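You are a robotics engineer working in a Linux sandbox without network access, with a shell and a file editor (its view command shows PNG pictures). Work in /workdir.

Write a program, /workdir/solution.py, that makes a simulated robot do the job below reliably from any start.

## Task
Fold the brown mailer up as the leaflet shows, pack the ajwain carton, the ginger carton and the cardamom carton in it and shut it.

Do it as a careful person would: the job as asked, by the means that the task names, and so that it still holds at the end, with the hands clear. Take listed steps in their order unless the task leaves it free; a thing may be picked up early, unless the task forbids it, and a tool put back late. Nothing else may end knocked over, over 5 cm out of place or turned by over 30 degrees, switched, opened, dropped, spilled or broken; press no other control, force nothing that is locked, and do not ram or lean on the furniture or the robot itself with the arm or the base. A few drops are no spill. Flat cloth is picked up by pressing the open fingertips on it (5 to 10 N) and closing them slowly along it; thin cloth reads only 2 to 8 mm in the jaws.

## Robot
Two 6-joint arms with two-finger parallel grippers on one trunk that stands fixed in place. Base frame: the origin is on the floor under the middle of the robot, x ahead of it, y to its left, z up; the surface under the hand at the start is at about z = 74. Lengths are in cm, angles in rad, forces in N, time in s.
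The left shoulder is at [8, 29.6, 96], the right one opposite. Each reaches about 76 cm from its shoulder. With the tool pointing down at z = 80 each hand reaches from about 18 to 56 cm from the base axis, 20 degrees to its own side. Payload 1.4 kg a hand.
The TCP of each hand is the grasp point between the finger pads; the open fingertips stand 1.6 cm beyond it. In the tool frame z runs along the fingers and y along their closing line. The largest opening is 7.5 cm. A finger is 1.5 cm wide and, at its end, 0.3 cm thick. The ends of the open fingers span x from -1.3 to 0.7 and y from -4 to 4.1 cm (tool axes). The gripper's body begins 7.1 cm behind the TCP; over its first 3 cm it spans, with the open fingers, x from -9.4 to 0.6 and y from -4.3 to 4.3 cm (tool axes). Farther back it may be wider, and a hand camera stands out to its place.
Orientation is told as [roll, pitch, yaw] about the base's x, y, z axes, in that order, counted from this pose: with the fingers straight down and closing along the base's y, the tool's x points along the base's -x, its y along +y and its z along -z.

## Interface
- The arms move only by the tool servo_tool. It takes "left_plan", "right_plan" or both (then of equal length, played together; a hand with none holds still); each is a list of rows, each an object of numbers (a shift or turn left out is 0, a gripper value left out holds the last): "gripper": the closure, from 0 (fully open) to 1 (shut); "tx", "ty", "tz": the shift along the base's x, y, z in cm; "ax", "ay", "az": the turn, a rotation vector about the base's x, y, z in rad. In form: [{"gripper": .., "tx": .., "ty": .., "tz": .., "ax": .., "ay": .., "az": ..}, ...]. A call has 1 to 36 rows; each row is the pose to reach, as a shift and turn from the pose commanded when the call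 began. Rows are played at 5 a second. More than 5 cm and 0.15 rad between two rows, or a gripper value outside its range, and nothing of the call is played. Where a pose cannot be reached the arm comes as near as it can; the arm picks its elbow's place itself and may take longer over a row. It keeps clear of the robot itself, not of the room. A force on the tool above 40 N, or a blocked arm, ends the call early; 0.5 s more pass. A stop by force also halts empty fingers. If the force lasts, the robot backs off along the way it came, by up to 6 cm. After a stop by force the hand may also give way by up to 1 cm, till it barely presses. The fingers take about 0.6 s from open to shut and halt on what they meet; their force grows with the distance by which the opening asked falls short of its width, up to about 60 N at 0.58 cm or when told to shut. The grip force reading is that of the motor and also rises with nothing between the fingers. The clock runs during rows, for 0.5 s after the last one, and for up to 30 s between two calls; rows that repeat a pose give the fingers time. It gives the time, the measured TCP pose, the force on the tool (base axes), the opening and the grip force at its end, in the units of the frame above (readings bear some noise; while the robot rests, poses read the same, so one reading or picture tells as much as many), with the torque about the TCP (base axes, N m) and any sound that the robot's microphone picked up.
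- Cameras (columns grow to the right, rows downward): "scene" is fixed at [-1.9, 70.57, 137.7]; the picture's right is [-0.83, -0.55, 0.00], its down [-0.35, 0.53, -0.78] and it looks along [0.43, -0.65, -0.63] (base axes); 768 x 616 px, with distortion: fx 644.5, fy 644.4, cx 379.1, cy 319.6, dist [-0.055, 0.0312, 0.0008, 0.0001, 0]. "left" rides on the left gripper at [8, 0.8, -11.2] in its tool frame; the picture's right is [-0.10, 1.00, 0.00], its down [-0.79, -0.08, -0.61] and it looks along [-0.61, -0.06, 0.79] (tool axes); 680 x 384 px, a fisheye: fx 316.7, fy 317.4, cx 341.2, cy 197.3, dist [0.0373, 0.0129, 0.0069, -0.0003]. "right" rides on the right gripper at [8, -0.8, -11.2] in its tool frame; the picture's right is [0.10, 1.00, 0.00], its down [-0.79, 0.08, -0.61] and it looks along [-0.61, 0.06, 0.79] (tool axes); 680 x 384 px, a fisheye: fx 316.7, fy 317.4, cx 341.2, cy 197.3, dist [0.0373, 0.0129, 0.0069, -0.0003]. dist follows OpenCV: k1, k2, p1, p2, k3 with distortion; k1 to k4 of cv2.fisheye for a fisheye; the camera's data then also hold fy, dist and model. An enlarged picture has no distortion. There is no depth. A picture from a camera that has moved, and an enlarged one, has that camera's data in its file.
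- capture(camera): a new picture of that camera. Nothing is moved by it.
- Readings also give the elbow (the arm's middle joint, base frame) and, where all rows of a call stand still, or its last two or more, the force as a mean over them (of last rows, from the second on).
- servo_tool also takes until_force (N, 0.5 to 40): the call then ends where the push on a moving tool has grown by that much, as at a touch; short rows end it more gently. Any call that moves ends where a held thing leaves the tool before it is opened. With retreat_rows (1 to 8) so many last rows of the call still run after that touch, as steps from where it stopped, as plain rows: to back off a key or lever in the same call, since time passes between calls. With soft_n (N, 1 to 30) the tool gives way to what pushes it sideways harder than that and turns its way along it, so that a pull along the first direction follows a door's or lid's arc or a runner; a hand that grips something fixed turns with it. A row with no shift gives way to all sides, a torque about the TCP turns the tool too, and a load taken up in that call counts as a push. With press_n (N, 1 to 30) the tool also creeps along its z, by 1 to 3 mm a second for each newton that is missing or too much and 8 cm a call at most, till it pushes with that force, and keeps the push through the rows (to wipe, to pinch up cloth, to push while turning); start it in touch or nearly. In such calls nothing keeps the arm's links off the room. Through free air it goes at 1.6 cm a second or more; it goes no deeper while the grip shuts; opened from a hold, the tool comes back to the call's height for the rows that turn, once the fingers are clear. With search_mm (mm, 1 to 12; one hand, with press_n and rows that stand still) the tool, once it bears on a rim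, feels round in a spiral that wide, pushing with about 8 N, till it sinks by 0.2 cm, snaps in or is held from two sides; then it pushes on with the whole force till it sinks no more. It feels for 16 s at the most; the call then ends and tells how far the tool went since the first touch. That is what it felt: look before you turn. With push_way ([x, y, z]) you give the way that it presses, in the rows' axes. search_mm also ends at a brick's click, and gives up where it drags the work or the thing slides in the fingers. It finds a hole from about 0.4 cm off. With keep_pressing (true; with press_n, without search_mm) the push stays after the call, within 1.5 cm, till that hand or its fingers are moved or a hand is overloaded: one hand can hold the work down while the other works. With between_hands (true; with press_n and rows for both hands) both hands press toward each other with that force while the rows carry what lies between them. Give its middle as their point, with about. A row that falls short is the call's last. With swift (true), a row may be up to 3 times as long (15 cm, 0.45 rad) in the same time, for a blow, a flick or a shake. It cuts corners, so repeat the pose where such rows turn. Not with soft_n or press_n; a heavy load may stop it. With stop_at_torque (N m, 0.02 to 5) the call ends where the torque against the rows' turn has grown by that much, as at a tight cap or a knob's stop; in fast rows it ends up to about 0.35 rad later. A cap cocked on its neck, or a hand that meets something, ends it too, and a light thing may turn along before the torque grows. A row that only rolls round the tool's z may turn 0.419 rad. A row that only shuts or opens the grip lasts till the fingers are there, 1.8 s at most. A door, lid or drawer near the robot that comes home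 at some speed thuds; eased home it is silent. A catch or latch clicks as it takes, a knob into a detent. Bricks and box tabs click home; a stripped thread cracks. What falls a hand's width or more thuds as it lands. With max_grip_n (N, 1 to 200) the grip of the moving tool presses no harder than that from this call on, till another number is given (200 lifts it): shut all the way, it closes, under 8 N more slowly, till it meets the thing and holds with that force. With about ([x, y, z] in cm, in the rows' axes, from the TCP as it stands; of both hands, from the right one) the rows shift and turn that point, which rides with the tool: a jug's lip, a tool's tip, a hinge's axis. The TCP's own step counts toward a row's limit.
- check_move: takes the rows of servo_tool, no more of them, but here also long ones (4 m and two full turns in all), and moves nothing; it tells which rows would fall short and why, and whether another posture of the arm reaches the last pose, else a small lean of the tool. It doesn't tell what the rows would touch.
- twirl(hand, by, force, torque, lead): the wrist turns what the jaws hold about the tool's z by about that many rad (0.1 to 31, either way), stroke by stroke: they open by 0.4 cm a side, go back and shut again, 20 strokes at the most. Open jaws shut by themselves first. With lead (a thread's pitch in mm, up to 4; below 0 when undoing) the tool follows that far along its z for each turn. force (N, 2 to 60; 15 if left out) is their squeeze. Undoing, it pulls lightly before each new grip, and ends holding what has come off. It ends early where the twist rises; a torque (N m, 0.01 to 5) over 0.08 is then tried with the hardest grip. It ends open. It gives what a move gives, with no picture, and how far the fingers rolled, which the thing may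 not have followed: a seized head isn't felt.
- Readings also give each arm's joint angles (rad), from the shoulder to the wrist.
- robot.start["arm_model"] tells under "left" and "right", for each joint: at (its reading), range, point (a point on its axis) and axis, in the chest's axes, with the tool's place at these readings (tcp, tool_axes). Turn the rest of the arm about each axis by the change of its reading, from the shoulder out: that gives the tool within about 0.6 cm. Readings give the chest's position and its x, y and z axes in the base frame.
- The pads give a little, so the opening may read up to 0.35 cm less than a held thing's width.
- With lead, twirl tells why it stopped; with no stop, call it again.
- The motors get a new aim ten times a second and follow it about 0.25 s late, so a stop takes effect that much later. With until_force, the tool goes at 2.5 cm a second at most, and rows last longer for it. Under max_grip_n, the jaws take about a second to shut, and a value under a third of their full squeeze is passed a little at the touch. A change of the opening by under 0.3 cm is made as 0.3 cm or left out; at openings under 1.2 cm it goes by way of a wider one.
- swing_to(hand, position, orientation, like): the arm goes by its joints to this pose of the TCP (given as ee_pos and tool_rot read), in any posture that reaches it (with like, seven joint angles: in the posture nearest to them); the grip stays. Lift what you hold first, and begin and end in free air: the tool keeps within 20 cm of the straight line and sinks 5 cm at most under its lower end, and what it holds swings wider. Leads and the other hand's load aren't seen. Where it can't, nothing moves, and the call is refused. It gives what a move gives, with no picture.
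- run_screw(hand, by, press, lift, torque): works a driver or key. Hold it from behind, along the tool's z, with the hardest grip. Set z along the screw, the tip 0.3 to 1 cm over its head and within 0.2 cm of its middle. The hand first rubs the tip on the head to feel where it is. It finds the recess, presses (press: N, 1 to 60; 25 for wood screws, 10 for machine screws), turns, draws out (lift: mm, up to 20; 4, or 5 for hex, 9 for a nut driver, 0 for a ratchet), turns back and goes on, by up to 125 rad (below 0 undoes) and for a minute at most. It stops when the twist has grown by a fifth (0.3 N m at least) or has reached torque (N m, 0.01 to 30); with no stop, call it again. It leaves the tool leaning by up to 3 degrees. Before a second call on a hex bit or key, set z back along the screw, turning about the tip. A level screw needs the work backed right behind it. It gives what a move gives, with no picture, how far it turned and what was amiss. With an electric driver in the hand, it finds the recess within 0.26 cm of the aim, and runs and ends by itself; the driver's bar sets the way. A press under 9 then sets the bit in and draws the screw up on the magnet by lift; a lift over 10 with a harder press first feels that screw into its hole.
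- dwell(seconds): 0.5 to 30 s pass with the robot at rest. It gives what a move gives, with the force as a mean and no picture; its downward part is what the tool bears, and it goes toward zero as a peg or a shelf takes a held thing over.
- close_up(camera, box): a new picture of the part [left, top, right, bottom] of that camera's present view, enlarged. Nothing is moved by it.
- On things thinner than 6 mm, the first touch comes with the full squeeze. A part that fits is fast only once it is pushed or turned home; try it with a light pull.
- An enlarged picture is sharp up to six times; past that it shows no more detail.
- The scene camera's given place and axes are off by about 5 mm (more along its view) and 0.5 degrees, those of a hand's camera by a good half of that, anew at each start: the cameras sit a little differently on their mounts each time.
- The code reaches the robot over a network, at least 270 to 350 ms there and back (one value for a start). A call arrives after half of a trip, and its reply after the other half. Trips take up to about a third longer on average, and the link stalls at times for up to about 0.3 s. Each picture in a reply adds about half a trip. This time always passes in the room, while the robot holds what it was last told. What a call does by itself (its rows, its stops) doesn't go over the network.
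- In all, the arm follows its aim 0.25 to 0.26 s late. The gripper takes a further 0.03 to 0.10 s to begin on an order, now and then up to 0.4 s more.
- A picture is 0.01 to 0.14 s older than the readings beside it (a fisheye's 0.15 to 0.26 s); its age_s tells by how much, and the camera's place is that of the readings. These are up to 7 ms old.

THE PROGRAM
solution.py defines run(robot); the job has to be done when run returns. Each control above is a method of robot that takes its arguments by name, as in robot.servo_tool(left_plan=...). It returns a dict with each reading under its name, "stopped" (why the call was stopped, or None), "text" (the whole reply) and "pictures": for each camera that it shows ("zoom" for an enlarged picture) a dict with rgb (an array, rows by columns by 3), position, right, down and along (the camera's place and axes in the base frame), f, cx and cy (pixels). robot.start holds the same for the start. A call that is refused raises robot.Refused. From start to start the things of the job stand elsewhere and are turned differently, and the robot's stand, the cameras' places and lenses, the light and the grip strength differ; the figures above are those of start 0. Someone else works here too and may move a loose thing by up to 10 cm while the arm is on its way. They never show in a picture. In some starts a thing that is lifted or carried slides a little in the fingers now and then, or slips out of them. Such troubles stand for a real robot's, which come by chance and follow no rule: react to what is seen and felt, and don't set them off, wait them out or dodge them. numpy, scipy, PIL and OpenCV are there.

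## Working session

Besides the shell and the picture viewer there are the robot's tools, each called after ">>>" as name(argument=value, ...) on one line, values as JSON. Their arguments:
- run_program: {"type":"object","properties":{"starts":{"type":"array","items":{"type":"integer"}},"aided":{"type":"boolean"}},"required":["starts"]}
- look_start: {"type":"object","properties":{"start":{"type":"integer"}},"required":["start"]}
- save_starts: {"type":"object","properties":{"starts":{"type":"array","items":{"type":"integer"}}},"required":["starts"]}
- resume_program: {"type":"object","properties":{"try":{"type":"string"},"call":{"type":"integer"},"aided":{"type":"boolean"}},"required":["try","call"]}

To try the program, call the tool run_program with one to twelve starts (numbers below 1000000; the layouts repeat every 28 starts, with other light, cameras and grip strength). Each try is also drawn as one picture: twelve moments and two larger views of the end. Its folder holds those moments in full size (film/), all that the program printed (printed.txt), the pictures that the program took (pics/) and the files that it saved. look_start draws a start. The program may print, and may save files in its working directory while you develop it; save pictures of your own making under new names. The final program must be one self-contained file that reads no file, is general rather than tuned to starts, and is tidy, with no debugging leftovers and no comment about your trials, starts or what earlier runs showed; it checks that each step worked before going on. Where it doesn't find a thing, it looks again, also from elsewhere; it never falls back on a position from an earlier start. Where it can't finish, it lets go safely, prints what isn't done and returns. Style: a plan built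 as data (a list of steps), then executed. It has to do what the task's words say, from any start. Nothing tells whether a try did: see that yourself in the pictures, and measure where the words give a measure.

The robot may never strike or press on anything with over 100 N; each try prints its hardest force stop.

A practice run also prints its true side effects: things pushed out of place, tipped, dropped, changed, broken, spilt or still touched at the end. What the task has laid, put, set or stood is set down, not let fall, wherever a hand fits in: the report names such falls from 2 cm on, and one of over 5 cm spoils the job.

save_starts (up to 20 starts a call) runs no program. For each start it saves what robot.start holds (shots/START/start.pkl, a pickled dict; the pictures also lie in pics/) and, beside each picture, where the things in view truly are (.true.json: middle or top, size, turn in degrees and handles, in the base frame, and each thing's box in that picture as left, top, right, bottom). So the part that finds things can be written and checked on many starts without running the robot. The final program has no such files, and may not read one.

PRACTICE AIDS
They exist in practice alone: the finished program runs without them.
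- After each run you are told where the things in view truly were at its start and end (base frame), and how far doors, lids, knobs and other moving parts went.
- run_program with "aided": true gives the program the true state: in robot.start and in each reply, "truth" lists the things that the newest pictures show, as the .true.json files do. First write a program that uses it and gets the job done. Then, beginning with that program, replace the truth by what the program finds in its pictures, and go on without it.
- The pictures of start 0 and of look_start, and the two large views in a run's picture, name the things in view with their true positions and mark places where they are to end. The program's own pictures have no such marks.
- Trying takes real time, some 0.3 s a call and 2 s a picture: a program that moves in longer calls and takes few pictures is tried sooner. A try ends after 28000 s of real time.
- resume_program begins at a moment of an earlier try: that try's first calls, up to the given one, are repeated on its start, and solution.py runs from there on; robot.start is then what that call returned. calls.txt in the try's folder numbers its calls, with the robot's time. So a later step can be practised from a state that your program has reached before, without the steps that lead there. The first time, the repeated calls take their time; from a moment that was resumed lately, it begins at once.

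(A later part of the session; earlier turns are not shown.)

View /workdir/runs/106_start139/film.png

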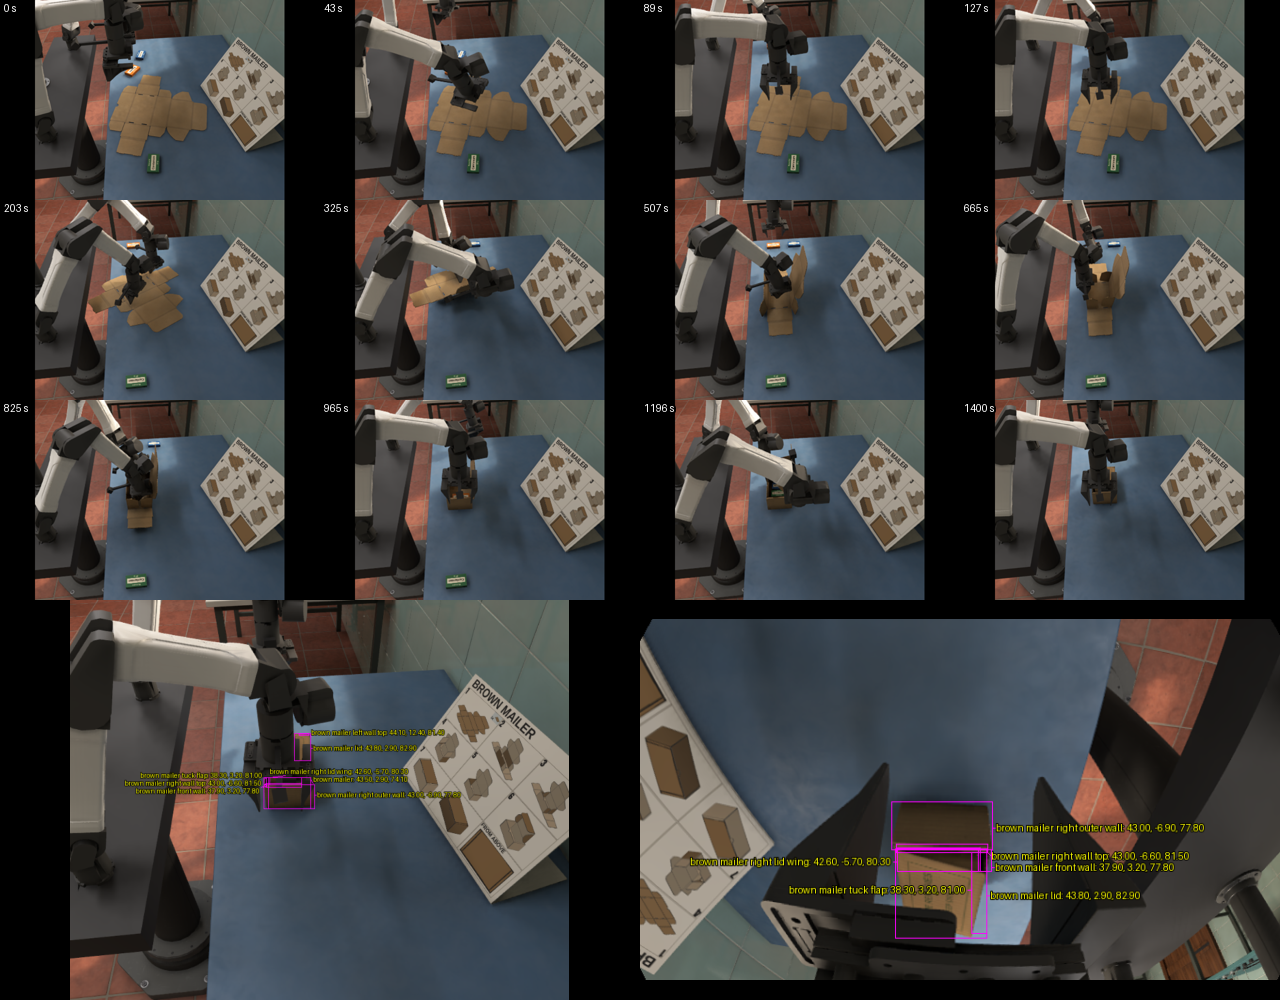

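```bash
cd /workdir && ls runs/106_start139/pics | grep png | tail -50 | tr '\n' ' '; echo; sed -n 470,590p runs/106_start139/calls.txt | tr '\n' ';' | cut -c1-4000; echo; grep -n "def " src/job.py | tail -60
```

```text
392_right.png 421_left.png 422_right.png 458_left.png 459_right.png 463_left.png 471_left.png 473_left.png 483_left.png 484_right.png 487_left.png 495_left.png 497_left.png 506_left.png 507_right.png 517_right.png 525_right.png 527_right.png 535_left.png 536_right.png 538_left.png 539_right.png 541_left.png 542_right.png 551_left.png 552_right.png 566_left.png 567_right.png 569_left.png 570_right.png 586_left.png 587_right.png 589_left.png 590_right.png 607_left.png 608_right.png 610_left.png 611_right.png 644_left.png 645_right.png 647_left.png 648_right.png 659_left.png 660_right.png 662_left.png 663_right.png 673_left.png 674_right.png 676_left.png 677_right.png 
470 1026.1 s servo_tool;471 1027.6 s servo_tool;472 1028.0 s capture;473 1032.1 s servo_tool;474 1032.5 s capture;475 1035.6 s servo_tool;476 1037.5 s servo_tool;477 1039.6 s servo_tool;478 1041.2 s servo_tool;479 1042.5 s servo_tool;480 1045.2 s servo_tool;481 1048.9 s servo_tool;482 1049.3 s capture;483 1049.8 s capture;484 1052.8 s servo_tool;485 1053.1 s capture;486 1053.7 s capture;487 1055.7 s servo_tool;488 1056.1 s capture;489 1056.6 s capture;490 1061.8 s servo_tool;491 1064.0 s servo_tool;492 1066.9 s servo_tool;493 1068.3 s servo_tool;494 1069.6 s servo_tool;495 1071.2 s servo_tool;496 1073.0 s servo_tool;497 1073.4 s capture;498 1074.0 s capture;499 1081.6 s servo_tool;500 1084.5 s servo_tool;501 1087.0 s servo_tool;502 1088.9 s servo_tool;503 1093.8 s servo_tool;504 1095.7 s servo_tool;505 1106.6 s dwell;506 1109.6 s servo_tool;507 1114.0 s servo_tool;508 1115.5 s servo_tool;509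 1116.8 s servo_tool;510 1118.2 s servo_tool;511 1121.9 s servo_tool;512 1122.3 s capture;513 1122.8 s capture;514 1124.9 s servo_tool;515 1125.2 s capture;516 1125.8 s capture;517 1135.2 s servo_tool;518 1138.0 s servo_tool;519 1139.9 s servo_tool;520 1142.3 s servo_tool;521 1144.3 s servo_tool;522 1149.2 s servo_tool;523 1151.1 s servo_tool;524 1161.9 s dwell;525 1164.8 s servo_tool;526 1169.1 s servo_tool;527 1170.5 s servo_tool;528 1171.8 s servo_tool;529 1173.3 s servo_tool;530 1177.2 s servo_tool;531 1177.6 s capture;532 1178.1 s capture;533 1180.2 s servo_tool;534 1180.5 s capture;535 1181.1 s capture;536 1186.4 s servo_tool;537 1188.3 s servo_tool;538 1190.1 s servo_tool;539 1196.4 s servo_tool;540 1198.1 s servo_tool;541 1203.0 s servo_tool;542 1210.3 s servo_tool;543 1212.8 s servo_tool;544 1214.2 s servo_tool;545 1216.0 s servo_tool;546 1219.2 s servo_tool;547 1220.6 s servo_tool;548 1221.9 s servo_tool;549 1223.5 s servo_tool;550 1227.4 s servo_tool;551 1227.7 s capture;552 1228.3 s capture;553 1230.3 s servo_tool;554 1230.7 s capture;555 1231.3 s capture;556 1237.7 s servo_tool;557 1239.5 s servo_tool;558 1240.8 s servo_tool;559 1242.5 s servo_tool;560 1244.2 s servo_tool;561 1247.4 s servo_tool;562 1248.7 s servo_tool;563 1250.0 s servo_tool;564 1251.3 s servo_tool;565 1252.9 s servo_tool;566 1254.6 s servo_tool;567 1256.5 s servo_tool;568 1258.2 s servo_tool;569 1259.7 s servo_tool;570 1262.2 s servo_tool;571 1263.3 s swing_to;572 1264.4 s swing_to;573 1266.3 s servo_tool;574 1270.5 s servo_tool;575 1272.5 s servo_tool;576 1275.0 s servo_tool;577 1276.5 s servo_tool;578 1278.6 s servo_tool;579 1280.3 s servo_tool;580 1282.0 s servo_tool;581 1290.8 s dwell;582 1294.3 s servo_tool;583 1295.8 s servo_tool;584 1298.8 s servo_tool;585 1300.3 s servo_tool;586 1303.5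 s servo_tool;587 1303.9 s capture;588 1304.4 s capture;589 1306.5 s servo_tool;590 1306.9 s capture;

249:    def draw_in(self, hand, name):
262:    def in_jaws(self, hand, name, bottom):
270:    def pick(self, hand, name, way):
283:    def put(self, hand, name, way, room):
294:    def put_back(self):
303:    def free_spots(self, hand, name):
310:        def cost(spot):
316:    def clear(self, name):
342:    def set_aside(self, name):
346:    def within(self, u, z, gap, roll=0, lean=LEAN, v=-0.1 - SHORT_OF):
351:    def doorway(self, hand, gap):
355:    def leave_box(self, hand):
359:    def make_room(self):
373:    def in_box(self, pose): return (np.abs((pose[:2] - self.box.origin[:2]) @ spin(self.box['yaw'])[:2, :2]) < (9, 5)).all()
375:    def packed(self, name):
380:    def pack(self, name, u):
404:    def drag(self, goal, spots, posture):
420:    def place(self, x, y, yaw, slack):
432:    def lay_across(self, slack=1):
437:    def keep_across(self):
440:    def hands(self):
444:    def by_front(self, hand, box, gap, height, lean=17):
449:    def clasp(self, hand, lean=35, height=5.3, via=()):
455:    def unclasp(self, hand):
460:    def by_corner(self, hand): return self.side(hand).way((15, -7, 14), stance(hand, 20, 0, 85))
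462:    def round_lid(self, hand):
468:    def turn_to_face(self):
480:    def keep_home(self):
486:    def hold(self, hand, p, R, via=()):
494:    def unhold(self, hand, height=10):
498:    def prise(self, hand, F, length, along, angle=36):
502:        def way(a, span, z=0, press=0, gap=GAPE):
516:    def arc(self, F, along, knots, R, gap=0, behind=0.3):
526:    def slip_under(self, hand, F, length, along, R):
533:    def start_front(self):
541:    def hold_behind(self, holder):
546:    def start_tuck(self):
555:    def overfold(self, hand, F, along, R, angle):
572:    def raise_back(self):
590:    def raise_front(self):
602:    def beside(self, hand, gap=0):
606:    def steady(self, hand):
612:    def unsteady(self, hand):
617:    def fold_ear(self, hand, wall):
636:    def side_arc(self, hand, *knots):
640:    def start_side(self, hand):
656:    def fold_side(self, hand):
666:    def true_up(self, hand):
679:    def roll_side(self, hand):
703:    def on_wall(self, hand, gap, press=0, pull=0):
708:    def lock_side(self, hand):
728:    def fold_wing(self, hand):
732:        def way(out, n, gap=GAPE, ahead=0):
747:    def fold_tuck(self, hand):
751:        def way(angle, gap, u=6.0, push=0):
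769:    def pin(self, hand):
786:    def on_lid(self, hand, lid, gap, pitch, push):
792:    def lead_in(self, hand):
796:        def on_tuck(lid, tuck, r, gap, push=0.0, off=0.0):
822:    def close_lid(self, hand):
```

```bash
cd /workdir && sed -n 340,402p src/job.py; sed -n 726,870p src/job.py; cat src/plan.py
```

```text
        raise Trouble(f'the {name} carton does not get to a free place')

    def set_aside(self, name):
        for other in set(CARTONS) - set(self.cartons): self.cartons[other] = self.spot(other)
        self.clear(name)

    def within(self, u, z, gap, roll=0, lean=LEAN, v=-0.1 - SHORT_OF):
        """The tool in the box, its jaws closing along it; roll points the fingers toward the end."""
        F = Frame(self.box.origin, *spin(self.box['yaw']).T)
        return F.way((u, v, z), turn(F.d(0, -np.radians(roll), 0)) @ F.tool((0, tand(lean), -1), (0, -1, 0)), gap)

    def doorway(self, hand, gap):
        """The way in, from this hand's side and over the front corner."""
        return [self.within(-u * SIDE[hand], z, gap, v=-4.6) for u, z in ((22, 11), (8, 11.5))]

    def leave_box(self, hand):
        aim = self.arm[hand].aim
        self.go(hand, aim.but(spin(self.box['yaw']) @ (0, -1.5, TABLE + 9 - aim.p[2])), *self.doorway(hand, None)[::-1])

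    def make_room(self):
        """The jaws go down between the two cartons in the box, and part them for the third."""
        hand = self.hand_for(self.cartons['cardamom'])
        way = lambda z, gap=0: self.within(-0.15, z, gap, lean=26, v=1.2)
        self.go(hand, *self.doorway(hand, 0), self.within(0, 10, 0), way(3.5), hold=1)
        self.settle(hand, way(3.5), rounds=2)
        low = self.arm[hand].aim.but(UP * -2.5)
        self.go(hand, low, step=1.2, hold=1)
        if self.arm[hand].tip()[2] > TABLE + 1.7: raise Trouble('the fingers did not get between the cartons')
        self.go(hand, *[low.but(gap=gap) for gap in np.linspace(1, 5, 10)], hold=4)
        trace(self, 'parted')
        self.go(hand, low.but(gap=3), low.but(UP * 3, gap=3), step=1.5)
        self.leave_box(hand)

    def in_box(self, pose): return (np.abs((pose[:2] - self.box.origin[:2]) @ spin(self.box['yaw'])[:2, :2]) < (9, 5)).all()

    def packed(self, name):
        """Whether a view of the last look shows the carton in the box."""
        seen = (find_carton(view, name, TABLE + CARD) for view in self.views)
        return any(pose is not None and self.in_box(pose) for pose in seen)

    def pack(self, name, u):
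        """Sets a carton down in the box, so far along it; the gripper leans away from the nearer end wall."""
        if self.packed(name): return
        for last in (False, False, True):
            hand, way = self.clear(name)
            bottom, seat = self.pick(hand, name, way)
            door = self.doorway(hand, 0)
            self.go(hand, way.but(UP * 3.5, gap=0), door[0].but(UP * -7), door[0], step=2.5, hold=1, carrying=True)
            now = self.in_jaws(hand, name, bottom)
            if last or now is None or (abs(now[0] + SHORT_OF) < 0.9 and (seat is None or norm(now - seat) < 0.6)): break
            self.put_back()
        roll = 2.5 * u
        there = self.within(u, CARD + bottom + CARTONS[name][1] / 2 * sind(abs(roll)), 0, roll)
        self.go(hand, door[1], there.but(UP * 9.5), step=2.5, carrying=True)
        self.put(hand, name, there, 0.35)
        self.leave_box(hand)
        for expected in ({}, {'lid': self.box['lid']}):
            self.look(expected)
            if self.packed(name): return
        raise Trouble(f'the {name} carton is not to be seen in the box')


class Folder(Packer):
        return self.bot.clicks > clicks

    def fold_wing(self, hand):
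        """One finger takes the wing round, the other gets behind the lid, and the jaws crease it."""
        F, holder = crease(self.box, f'{hand} wing', UP), OTHER[hand]

        def way(out, n, gap=GAPE, ahead=0):
            R = F.tool((-1, -tand(35), -tand(ahead)), (0, 1, 0))
            return F.way((out, 19.0, n), R, gap, off=pad(R, F.d(0, 0, 1), gap)).but(UP * 0.5)
        self.go(hand, self.beside(hand), way(11, 6, 0))
        self.clasp(holder, via=[self.by_corner(holder)])
        self.go(hand, way(9, -2.5, 0, 10), way(4.7, -2.5, 0, 10))
        self.go(hand, *[way(*w) for w in ((4.5, 2, 0, 5), (3.6, 4.8, 4), (2, 5.8), (0, 5.6), (-2, 4.7), (-3.5, 3.8))], step=0.8)
        self.go(hand, way(-4.2, 3.0, 4.5), way(-4.4, 2.35, 2.55), step=0.7, hold=2)
        trace(self, f'creased {self.arm[hand].width}')
        self.wait(10)
        self.go(hand, way(-4.2, 3.0, 4.5), way(-2.5, 4.6), way(1, 5.5), way(6, 6.5), step=1.5)
        self.go(hand, way(11, 6, 0), self.beside(hand))
        self.unclasp(holder)
        self.go(holder, self.by_corner(holder))

    def fold_tuck(self, hand):
        """The jaws take the tuck flap from the side and turn it on its crease."""
        S, holder, first = self.side(hand), OTHER[hand], self.box['tuck']

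        def way(angle, gap, u=6.0, push=0):
            lid = np.interp(angle, (60, 95), (self.box['lid'], min(self.box['lid'], -21)))
            F, Q = crease(self.box.but(dict(lid=lid)), 'tuck', S.d(1, 0, 0)), turn(vec(0, -np.radians(angle), 0))
            return F.way(Q @ (4.2, u, 0), F.tool(Q @ (-0.6, -1, 0), Q @ (1, 0, 0)), gap, Q @ (0, 0, push))
        aside = S.way((20, -2, 19), S.tool((-0.5, 0, -1), (0, -1, 0)), 5)
        self.clasp(holder, via=[self.by_corner(holder)])
        self.go(hand, aside, way(first, 5, 13).but(UP))
        self.go(hand, way(first, 5).but(UP), step=2)
        if not self.squeeze(hand, way(first, 0).but(UP), 15, CARD): raise Trouble('the jaws missed the tuck flap')
        self.go(hand, *[way(a, 0, push=2) for a in np.linspace(first, 104, 14)], hold=10)
        trace(self, 'folded')
        self.go(hand, *[way(a, 0) for a in np.linspace(104, 60, 7)])
        self.go(hand, way(60, 3), hold=2, max_grip_n=200)
        self.go(hand, way(60, 3, 14), step=2)
        self.go(hand, aside)
        self.unclasp(holder)
        self.go(holder, self.by_corner(holder))

    def pin(self, hand):
        """This hand presses on the top of its side wall, clear of the lid's way."""
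        S, u = self.side(hand), 9.2
        way = lambda u, z, f=0: S.way((u, -3.6, z), S.tool((-1, 0.15, -1.1), (0, -1, 0)), 0, (0, 0, -f))
        self.go(hand, way(18, 14))
        for _ in range(3):
            self.go(hand, way(u, 8.8), hold=1)
            self.settle(hand, way(u, 8.8))
            self.go(hand, way(u, 7.9), way(u, 7.9, 8), step=1, hold=1)
            if self.arm[hand].tip()[2] > TABLE + 7: self.go(hand, way(u, 7.9, 19), hold=1)
            trace(self, 'pinned')
            out, _, height = S.of(self.arm[hand].tip())
            if height > 7: return
            self.go(hand, way(out, height), way(out + 2, 10))
            u -= 0.35 * np.sign(out - u)
        raise Trouble('the finger does not stay on the side wall')

    def on_lid(self, hand, lid, gap, pitch, push):
        """The far finger bears on the back of the lid."""
        S = self.side(hand)
        p, R = self.box.but(dict(lid=lid)).point('lid', 0, 20.1, 0), S.tool((-0.85, tand(pitch), -1), (1, 0, 0))
        return Way(p, R, gap, -push * S.d(0, cosd(lid), sind(lid)), pad(R, S.d(0, 1, 0), gap, 0.7))

    def lead_in(self, hand):
        """One finger bends the tuck flap down, the other comes behind the lid, and they lead the flap into the box."""
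        S, lid, tuck = self.side(hand), self.box['lid'], self.box['tuck']

        def on_tuck(lid, tuck, r, gap, push=0.0, off=0.0):
            p = self.box.but(dict(lid=lid, tuck=tuck)).point('tuck', 0, 23.91 + r, -off)
            R = self.on_lid(hand, lid, gap, np.clip(lid - 20, 0, 25), 0).R
            return Way(p, R, gap, push * S.d(0, sind(lid), -cosd(lid)), pad(R, S.d(0, -1, 0), gap, 0.7))
        self.pin(OTHER[hand])
        above = self.eased(hand, on_tuck(lid, tuck, 5.6, 0, 0, 1.5).but(UP))
        self.go(hand, S.way((16, 4, 25), S.tool((-0.9, 0.1, -1), (1, -0.5, 0)), 0), above)
        self.settle(hand, above)
        self.go(hand, on_tuck(lid, tuck, 5.6, 0), step=1, hold=1)
        for least, back, *knot in ((0, 0, 62, 5.4, GAPE, 1), (8, 5, 85, 5.2, GAPE, 2.5),
                                   (12, 10, 105, 5, 6.5, 3.5), (18, 12, 120, 4.7, 5, 3)):
            self.go(hand, on_tuck(max(least, lid - back), *knot), step=1, hold=1)
            trace(self)
        knots = (30, 4.2, 10, 2.5), (45, 4.2, 25, 3), (58, 4.2, 34, 3.5), (67, 4.4, 30, 4)
        ways = [self.on_lid(hand, *knot) for knot in knots if knot[0] > lid - 12]
        self.go(hand, *ways, step=1, hold=2)
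        trace(self)
        self.settle(hand, ways[-1], 0.4)
        trace(self)
        extra = self.arm[hand].aim.p - ways[-1].p
        knots = (69, 4.6, 18, 4), (72, 6, 8, 4), (76, GAPE, 5, 4)
        self.go(hand, *[self.on_lid(hand, *knot).but(extra) for knot in knots], step=1, hold=1)
        trace(self)
        self.unhold(OTHER[hand], 3)
        self.go(OTHER[hand], self.arm[OTHER[hand]].aim.but(S.d(-9, -2, 4)))

    def close_lid(self, hand):
        """Leads the tuck flap in, and presses the lid home."""
        way = lambda lid, push: self.on_lid(hand, lid, GAPE, 5, push)
        if self.box['lid'] < 68: self.lead_in(hand)
        else: self.go(hand, way(65, 0).but(UP * 5), way(self.box['lid'], 0))
        for push in (5, 9, 13):
            self.go(hand, way(90, push), step=1, hold=3)
            trace(self, 'shut')
            home = self.arm[hand].tip()[2] < way(86, 0).p[2]
            if home and push > 5: break
        self.wait(8)
        self.go(hand, way(90, 0), way(90, 0).but(UP * 8), self.post(hand))
        if not home: raise Trouble('the lid does not go all the way down')


# ---- The plan ----
class Step(NamedTuple):
    words: str
    move: Callable               # what the hands do, with these arguments
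    arguments: tuple = ()
    creases: dict = None         # how the creases should stand after it: {name: (expected, least, most)}
    before: Callable = None      # puts the mailer back if it has left its place


def across(*step): return Step(*step, before=Folder.keep_across)
def at_home(*step): return Step(*step, before=Folder.keep_home)
def raised(wall): return {wall: (88, 68, 108), **{f'{hand} {wall} ear': (-25, -80, 30) for hand in HANDS}}


OPEN = {'lid': (-14, -45, 20)}
TURNED_IN = 91, 70, 125
SHUT = {'lid': (90, 80, 100), 'tuck': TURNED_IN, 'left wing': TURNED_IN, 'right wing': TURNED_IN}
PLAN = [
    Step('find the blank', Folder.survey),
    *[Step(f'set the {name} carton aside', Folder.set_aside, (name,), {}) for name in CARTONS],
    Step('lay the blank across the table', Folder.lay_across),
    across('lift the edge of the front wall', Folder.start_front, (), {'front': (13, 6, 40)}),
    across('lift the edge of the tuck flap', Folder.start_tuck, (), {'tuck': (13, 6, 40)}),
    across('raise the back wall', Folder.raise_back, (), raised('back')),
    Step('raise the front wall', Folder.raise_front, (), raised('front')),
    Step('turn the box to face the robot', Folder.turn_to_face, (), {}),
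    *[at_home(f'fold in the {hand} {wall} ear', Folder.fold_ear, (hand, wall), {f'{hand} {wall} ear': (88, 62, 125)})
      for hand in HANDS for wall in ('front', 'back')],
    *[at_home(f'lift the edge of the {hand} side', Folder.start_side, (hand,), {f'{hand} outer': (16, 8, 70)}) for hand in HANDS],
    at_home('set the back wall upright', Folder.true_up, ('right',), {'back': (88, 75, 105)}),
    *[at_home(f'roll and lock the {hand} side', Folder.fold_side, (hand,), {f'{hand} outer': (90, 80, 100)}) for hand in HANDS],
    at_home('pack the ajwain carton', Folder.pack, ('ajwain', 3.6)),
    at_home('pack the ginger carton', Folder.pack, ('ginger', -3.6)),
    at_home('make room for the third carton', Folder.make_room),
    at_home('pack the cardamom carton', Folder.pack, ('cardamom', -0.2), OPEN),
    *[at_home(f'fold the {hand} lid wing', Folder.fold_wing, (hand,), {**OPEN, f'{hand} wing': TURNED_IN}) for hand in HANDS],
    at_home('fold the tuck flap', Folder.fold_tuck, ('right',), {**OPEN, 'tuck': (53, 35, 125)}),
    at_home('shut the lid', Folder.close_lid, ('right',), SHUT),
]


def carry_out(job, step, tries=4):
    """Does a step and looks at what came of it; if it did not work, backs off, looks, and tries again."""
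    creases = step.creases or {}
    for attempt in range(tries):
        try:
            if attempt and step.move is not Folder.survey: job.look({name: job.box[name] for name in creases})
            if step.before: step.before(job)
            step.move(job, *step.arguments)
            if step.creases is not None: job.look({name: limits[0] for name, limits in creases.items()})
            off = [name for name, (_, least, most) in creases.items() if not least < job.box[name] < most]
            if not off: return
            raise Trouble(f'the {off[0]} stands at {job.box[off[0]]:.0f} degrees')
        except Trouble as why:
            log('TROUBLE', why)
            fail(job)
            job.withdraw()
            if attempt == tries - 1: raise
```

```bash
cd /workdir && python3 -c "
from PIL import Image
d='runs/106_start139/pics/'
names=['535_left','536_right','541_left','542_right','551_left','552_right']
W=Image.new('RGB',(1360,384*3))
for i,n in enumerate(names):
    W.paste(Image.open(d+n+'.png').convert('RGB'),((i%2)*680,(i//2)*384))
W.save('tmp/v139a.png')
names=['566_left','567_right','586_left','587_right','607_left','611_right']
W=Image.new('RGB',(1360,384*3))
for i,n in enumerate(names):
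    W.paste(Image.open(d+n+'.png').convert('RGB'),((i%2)*680,(i//2)*384))
W.save('tmp/v139b.png')
"
```

```text
(no output)
```

View /workdir/tmp/v139a.png

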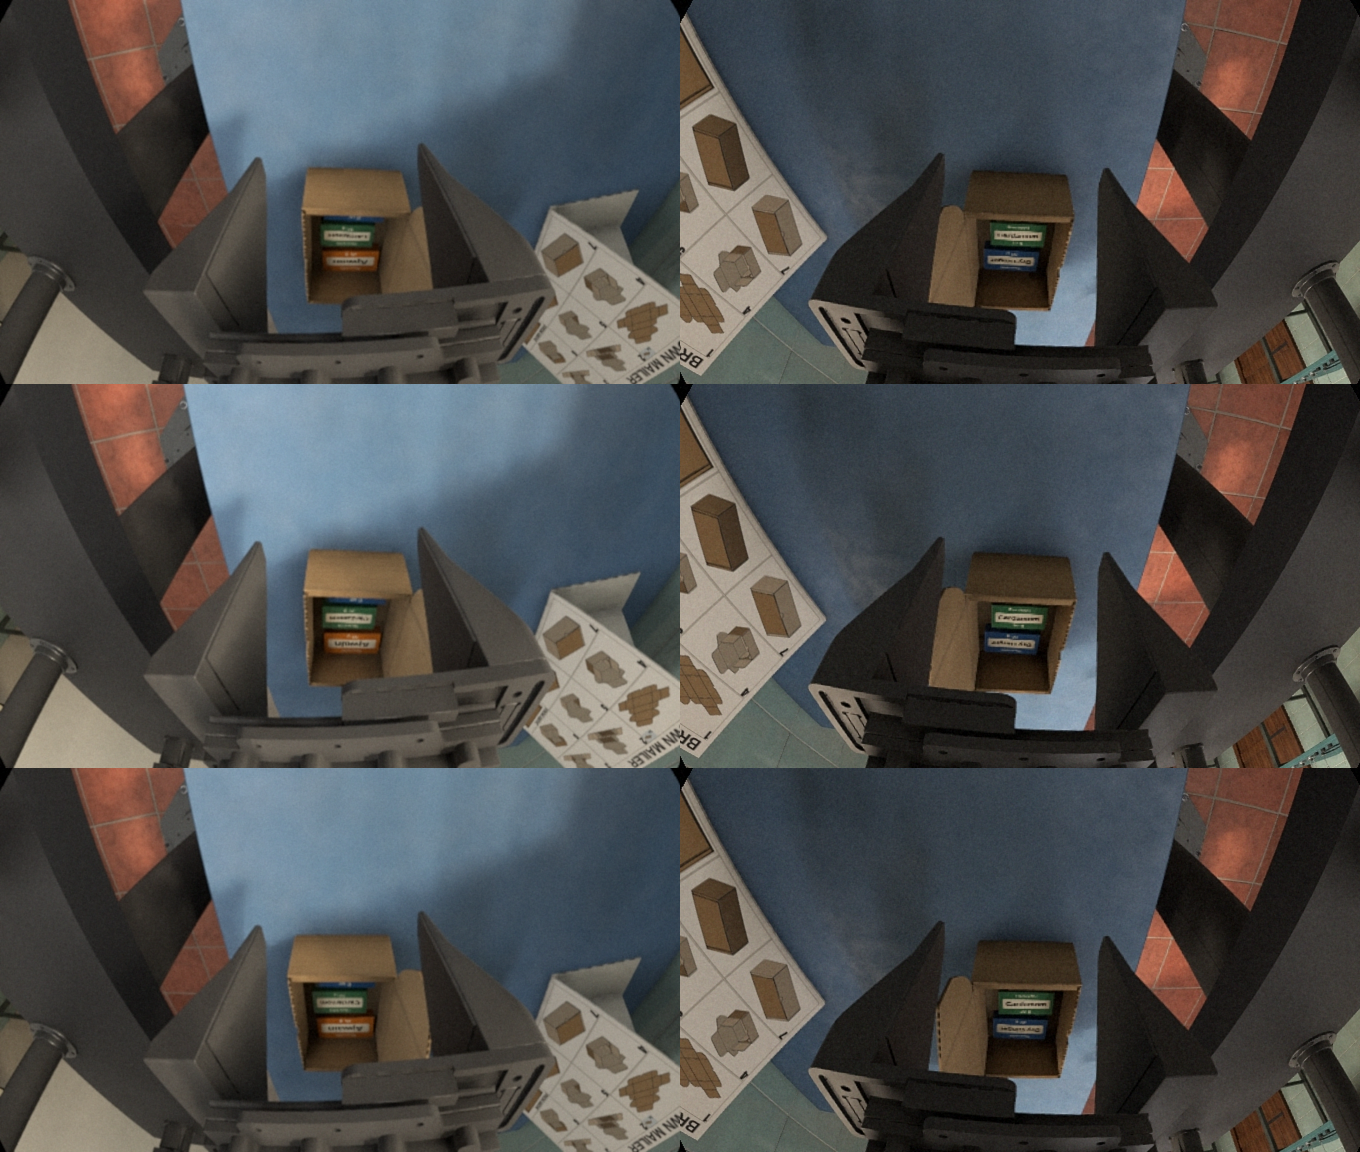

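View /workdir/tmp/v139b.png

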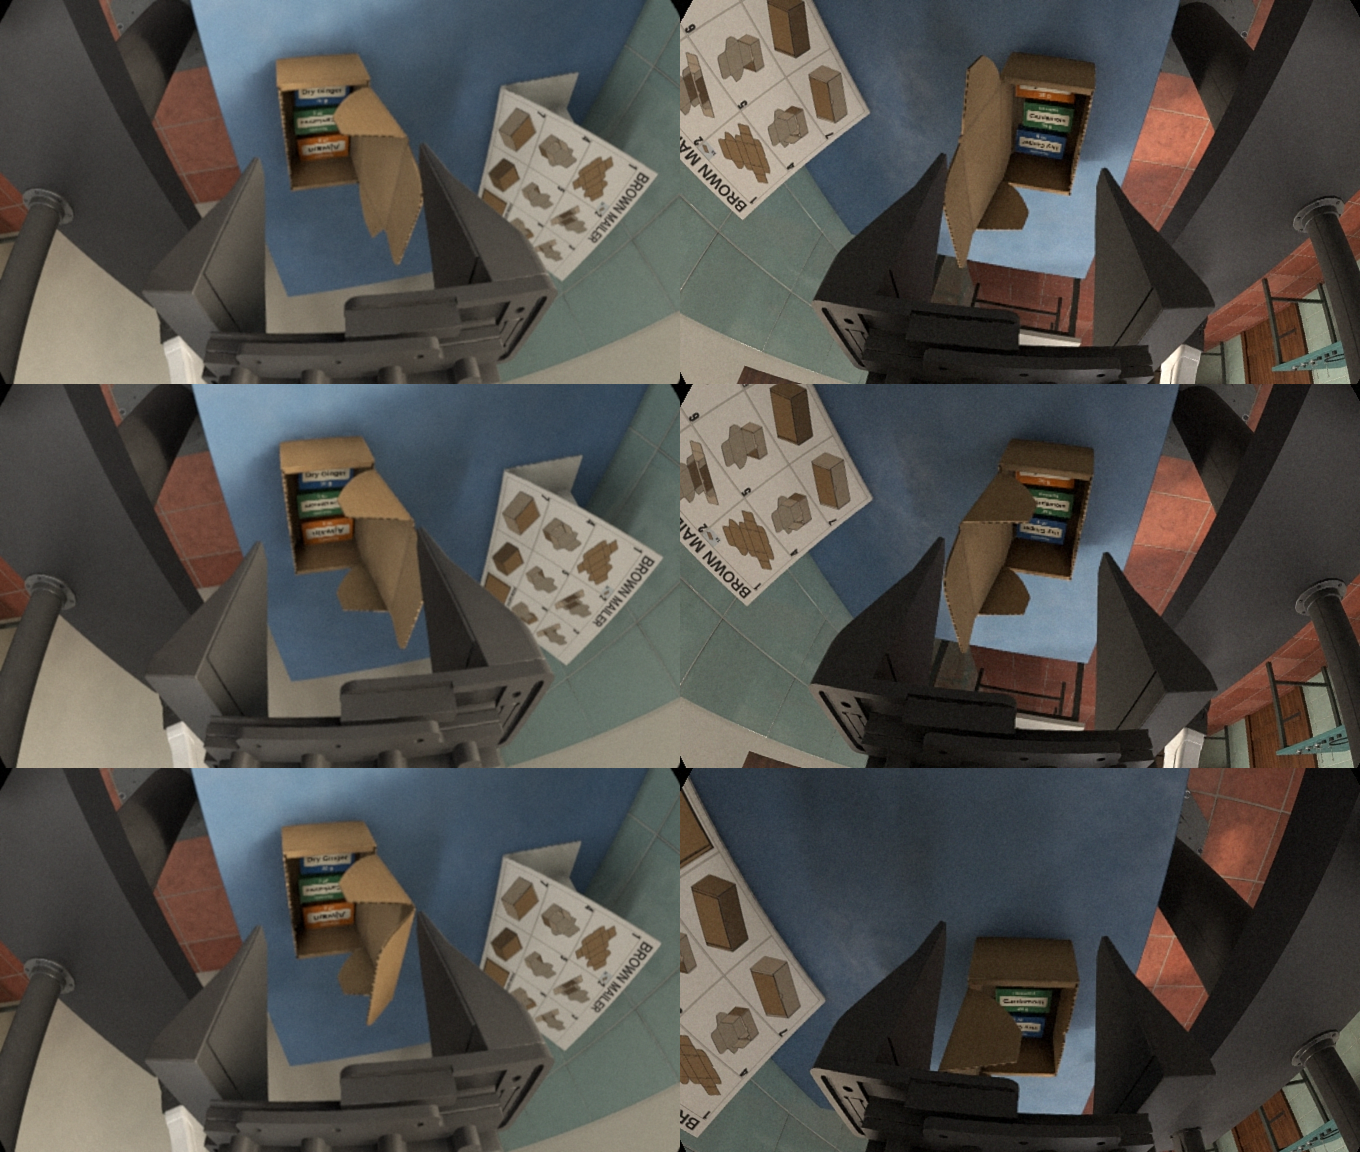

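```bash
cd /workdir && cat mk.py; cat src/dev.py; sed -n 870,900p src/plan.py; grep -n "CARTONS =" -A3 src/*.py; grep -n "SHORT_OF\b" src/*.py | head
```

```text
#!/usr/bin/env python3
"""mk.py [stop] | mk.py run[:step],run[:step].. step [stop] : builds the development solution.py"""
import sys,glob,base64,zlib,pickle,py_compile,os
os.chdir('/workdir'); a=sys.argv[1:]; state={}; stop=999
if len(a)>=2:
    for r in a[0].split(','):
        r,step=(r.split(':')+[a[1]])[:2]
        d=sorted(glob.glob('runs/*'))[-1] if r=='-' else glob.glob(f'runs/*{r}*')[-1] if '_' in r else glob.glob(f'runs/{int(r):03d}_*')[0]
        raw=open(f'{d}/ck{step}.pkl','rb').read(); st=pickle.loads(raw)[1]; state[st['t']]=base64.b64encode(zlib.compress(raw)).decode()
        print('resume',os.path.basename(d),'call',st['n'])
    a=a[2:]
if a: stop=int(a[0])
src=''.join(open(f'src/{f}.py').read() for f in('base','model','vision','job','plan','exp','dev'))
open('solution.py','w').write(src+f'STATE={state!r}\nFIRST={os.environ.get("FIRST",0)}\nSTOP={stop}\nFAILS={os.environ.get("FAILS",2)}\n'); py_compile.compile('solution.py',doraise=True)


import builtins, pickle, base64, zlib, traceback, time
np.set_printoptions(precision=1, suppress=True, linewidth=200)
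SHORT={'front wall':('F','front'),'back wall':('B','back'),'lid':('Lid','lid'),'tuck flap':('Tk','tuck')}
for _s in HANDS:
    for _n,_k,_m in (('front ear','fe','front ear'),('back ear','be','back ear'),('outer wall','o','outer'),('wall top','t','top'),('inner wall','i','inner'),('lid wing','w','wing')): SHORT[f'{_s} {_n}']=(_s[0]+_k,f'{_s} {_m}')
def log(*a):
    with open('log.txt', 'a') as f: builtins.print(*a, file=f)
class Proxy:
    def __init__(s, r, st): s.r, s.st, s.start, s.Refused = r, st, r.start, r.Refused; s.see(r.start)
    def see(s, rep):
        for t in rep.get('truth', []): s.st['T'][t['name']] = t
        if 'time' in rep: s.st['t'] = rep['time']
        for line in rep.get('text', '').split('\n'):
            if line.strip() and not re.match(r'(time|left|right|chest|stopped|truth|picture|camera|taken|stops so far|[0-9.]+ times)', line): log('   TEXT', line[:150])
    def __getattr__(s, n):
        def call(**k):
            s.st['n'] += 1; rep = getattr(s.r, n)(**k); s.see(rep); return rep
        return call
ST = dict(n=0, T={}, ang={}, fix=None, t=0, pos=None, looks=0, car={})
def to_mine(job, p, yaw):
    m = ST['T']['brown mailer']
    if ST['fix'] is None: ST['fix'] = (vec(*m['centre'][:2], TABLE), job.box.origin, wrap(job.box['yaw'] - m['yaw']))
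    o0, o1, dy = ST['fix']; return o1 + spin(dy) @ (vec(*p) - o0), yaw + dy
def true_box(job):
    T = ST['T']; m = T.get('brown mailer')
    if not m or job.arm['left'].true is job.arm['left'].told: return None
    p, yaw = to_mine(job, m['centre'], m['yaw']); b = Box(*p[:2], yaw)
    for n, (_, k) in SHORT.items(): b[k] = T.get('brown mailer ' + n, {}).get('now', 0)
    return b
def ang(job, hand):
    T=ST['T']; return ' '.join(f'{k}{T.get(f"brown mailer {n}", {}).get("now")}' for k,n in (('o',hand+' outer wall'),('t',hand+' wall top'),('i',hand+' inner wall'),('F','front wall'),('B','back wall')))
def peek(job, *cams):
    for c in cams: job.bot.robot.capture(camera=c)
fmt = lambda a, n=1: ','.join(f'{x:.{n}f}' for x in a).replace('-0.0', '0')
def keep(job, views, expected):
    ST['looks'] += 1; b = true_box(job)
    pickle.dump(dict(views=[dict(at=v.at, axes=v.axes, lens=v.lens, png=cv2.imencode('.png', v.rgb)[1]) for v in views], expected=expected, box=dict(job.box), true=b and dict(b)), open(f'look{ST["looks"]:02d}.pkl', 'wb'))
def report(job, card, table):
    b, e = true_box(job), job.box; o = f"  look{ST['looks']} {e['x']:.1f},{e['y']:.1f},{e['yaw']:.0f} leak{100 * table / max(card, 1):.1f}"
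    if b:
        o += f" err {fmt((e.origin - b.origin)[:2])},{wrap(e['yaw'] - b['yaw']):.1f}" + ''.join(f' {s}:{e[k]:.0f}/{b[k]:.0f}' for s, k in SHORT.values() if abs(e[k] - b[k]) > 3.5)
    log(o)
def report_carton(job, name, found):
    t = ST['T'].get(name + ' carton'); o = f'  saw {name} {found}'
    if t and found is not None and true_box(job): p, yaw = to_mine(job, t['centre'], t['yaw']); o += f" err {fmt(found[:2] - p[:2])},{wrap(found[2] - yaw, 180):.0f}"
    log(o)
def trace(job, tag=''):
    o = f'  {tag}'; f = fmt
    b = true_box(job) if job.box else None
    if b:
        R = spin(job.box['yaw']); d = (b.origin - job.box.origin) @ R; dy = wrap(b['yaw'] - job.box['yaw']); m = ST['T']['brown mailer']
        pos = f" M{f(d[:2])} y{dy:.0f}" + (f" tilt{m['tilt']}" if m['tilt'] else '')
        if pos != ST['pos']: o += pos; ST['pos'] = pos
        for s, k in SHORT.values():
            if abs(b[k] - ST['ang'].get(s, 0)) > .9: o += f' {s}={b[k]:.0f}'; ST['ang'][s] = b[k]
        for n in CARTONS:
            t = ST['T'].get(n + ' carton')
            if not t: continue
            p = (vec(*t['centre']) - (*m['centre'][:2], TABLE)) @ spin(m['yaw'])
            if np.abs(p[:2]).max() < 11:
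                s = f" {n[:3]}({f(p)},{wrap(t['yaw'] - m['yaw'] - 90, 180):.0f}" + (f" tilt{t['tilt']})" if t['tilt'] else ')')
                if s != ST['car'].get(n) and (tag in ('put', 'parted', 'fail') or tag == 'end' and not b['left wing'] > 20): o += s; ST['car'][n] = s
    if job.box and tag != 'end':
        R = spin(job.box['yaw'])
        for h, a in job.arm.items():
            key = tuple(np.round(a.tip() * 2))
            if key == ST.get(h) or a.tip()[2] > TABLE + 17 and abs(a.tip()[1]) > 20: continue
            ST[h] = key; o += f" |{h[0]} {f((a.tip()-job.box.origin)@R)} e{f((a.tip()-a.aim.p)@R)} P{f(a.push()@R,0)}"
    log(re.sub(r' e[-0-9.,]+ P', lambda m: ' P' if max(map(abs, eval(m[0][2:-2]))) < 0.35 else m[0], o))
def snap(job, P=None, rad=22):
    v = View(ST['scene']); P = job.box.origin + UP * 7 if P is None else P; u = v.pixel(P); s = rad * v.lens['f'] / norm(P - v.at)
    job.bot.robot.close_up(camera='scene', box=[int(x) for x in (max(0, u[0] - s), max(0, u[1] - s * .8), min(768, u[0] + s), min(616, u[1] + s * .8))])
class Halt(Exception): pass
def fail(job):
    trace(job, 'fail'); ST['fails'] = ST.get('fails', 0) + 1
    if job.box: snap(job)
    if ST['fails'] > FAILS: raise Halt
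def run(robot):
    first = 0
    if STATE:
        job, st, first = pickle.loads(zlib.decompress(base64.b64decode(STATE[min(STATE, key=lambda t: abs(t - robot.start['time']))])))
        ST.update(st, fails=0); j = Folder.__new__(Folder); j.__dict__ = job['job']; job_bot = Bot.__new__(Bot); job_bot.reply = job['reply']; job_bot.clicks = 0
        job_bot.arm = j.arm = {h: revive(a) for h, a in job['arm'].items()}; job_bot.robot = Proxy(robot, ST); j.bot = job_bot
        j.__dict__.update({k: revive(v) for k, v in j.__dict__.items() if k not in ('bot', 'arm')}); job = j; job.views, job.load = [], None; job.__dict__.setdefault("home", vec(*HOME)); first = int(FIRST or first)
    else:
        ST['scene'] = dict(robot.start['pictures']['scene'], rgb=np.zeros((2, 2, 3), 'u1')); job = Folder(Proxy(robot, ST))
    for i, step in enumerate(PLAN + [Step('', 0)]):
        words = step.words
        if i < first: continue
        state = dict(job={k: freeze(v) for k, v in job.__dict__.items() if k not in ('bot', 'arm', 'views')}, reply={k: v for k, v in job.bot.reply.items() if k != 'pictures'}, arm={h: freeze(a) for h, a in job.arm.items()})
        pickle.dump((state, ST, i), open(f'ck{i}.pkl', 'wb'))
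        if i >= STOP or not words: break
        log(f"[{i}] {words} call {ST['n']} t={ST['t']:.0f}")
        try: carry_out(job, step)
        except Halt: return
        except Exception as e:
            log('FAIL', repr(e) if isinstance(e, Trouble) else traceback.format_exc()[-900:]); trace(job, 'fail'); snap(job); return
        trace(job, 'end')
    if not words: job.park(); log('DONE')
    snap(job)
def freeze(o):
    if type(o).__name__ == 'Box': return ('@', 'Box', dict(o))
    if type(o).__name__ in ('Arm', 'Chain', 'Way', 'Frame'): return ('@', type(o).__name__, {k: freeze(v) for k, v in o.__dict__.items()})
    if type(o) is dict: return {k: freeze(v) for k, v in o.items()}
    return o
def revive(o):
    if type(o) is tuple and len(o) == 3 and type(o[0]) is str and o[0] == '@':
        c = globals()[o[1]]
        if c is Box: b = Box(); b.update(o[2]); return b
        x = c.__new__(c); x.__dict__ = {k: revive(v) for k, v in o[2].items()}; return x
    if type(o) is dict: return {k: revive(v) for k, v in o.items()}
    return o
src/vision.py:220:CARTONS = {'ajwain': (8.5, 5.0, 1.7, (1, 0), 1.05), 'ginger': (8.0, 4.8, 1.7, (-1, 0), 0.1), 'cardamom': (7.5, 4.5, 1.6, (0, 2.5), 0.25)}
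src/vision.py-221-LABEL = 0.87, 0.44           # share of a carton's top that its pale label takes
src/vision.py-222-
src/vision.py-223-
src/job.py:44:SHORT_OF = 1.0               # how far short of its middle a carton is taken, so that the gripper clears the lid
src/job.py:219:                way = Way(vec(*pose[:2], TABLE + 0.25 + abs(lean) / 80) - SHORT_OF * d, tool(tand(lean) * d - UP, -d), GAPE)
src/job.py:346:    def within(self, u, z, gap, roll=0, lean=LEAN, v=-0.1 - SHORT_OF):
src/job.py:389:            if last or now is None or (abs(now[0] + SHORT_OF) < 0.9 and (seat is None or norm(now - seat) < 0.6)): break
```

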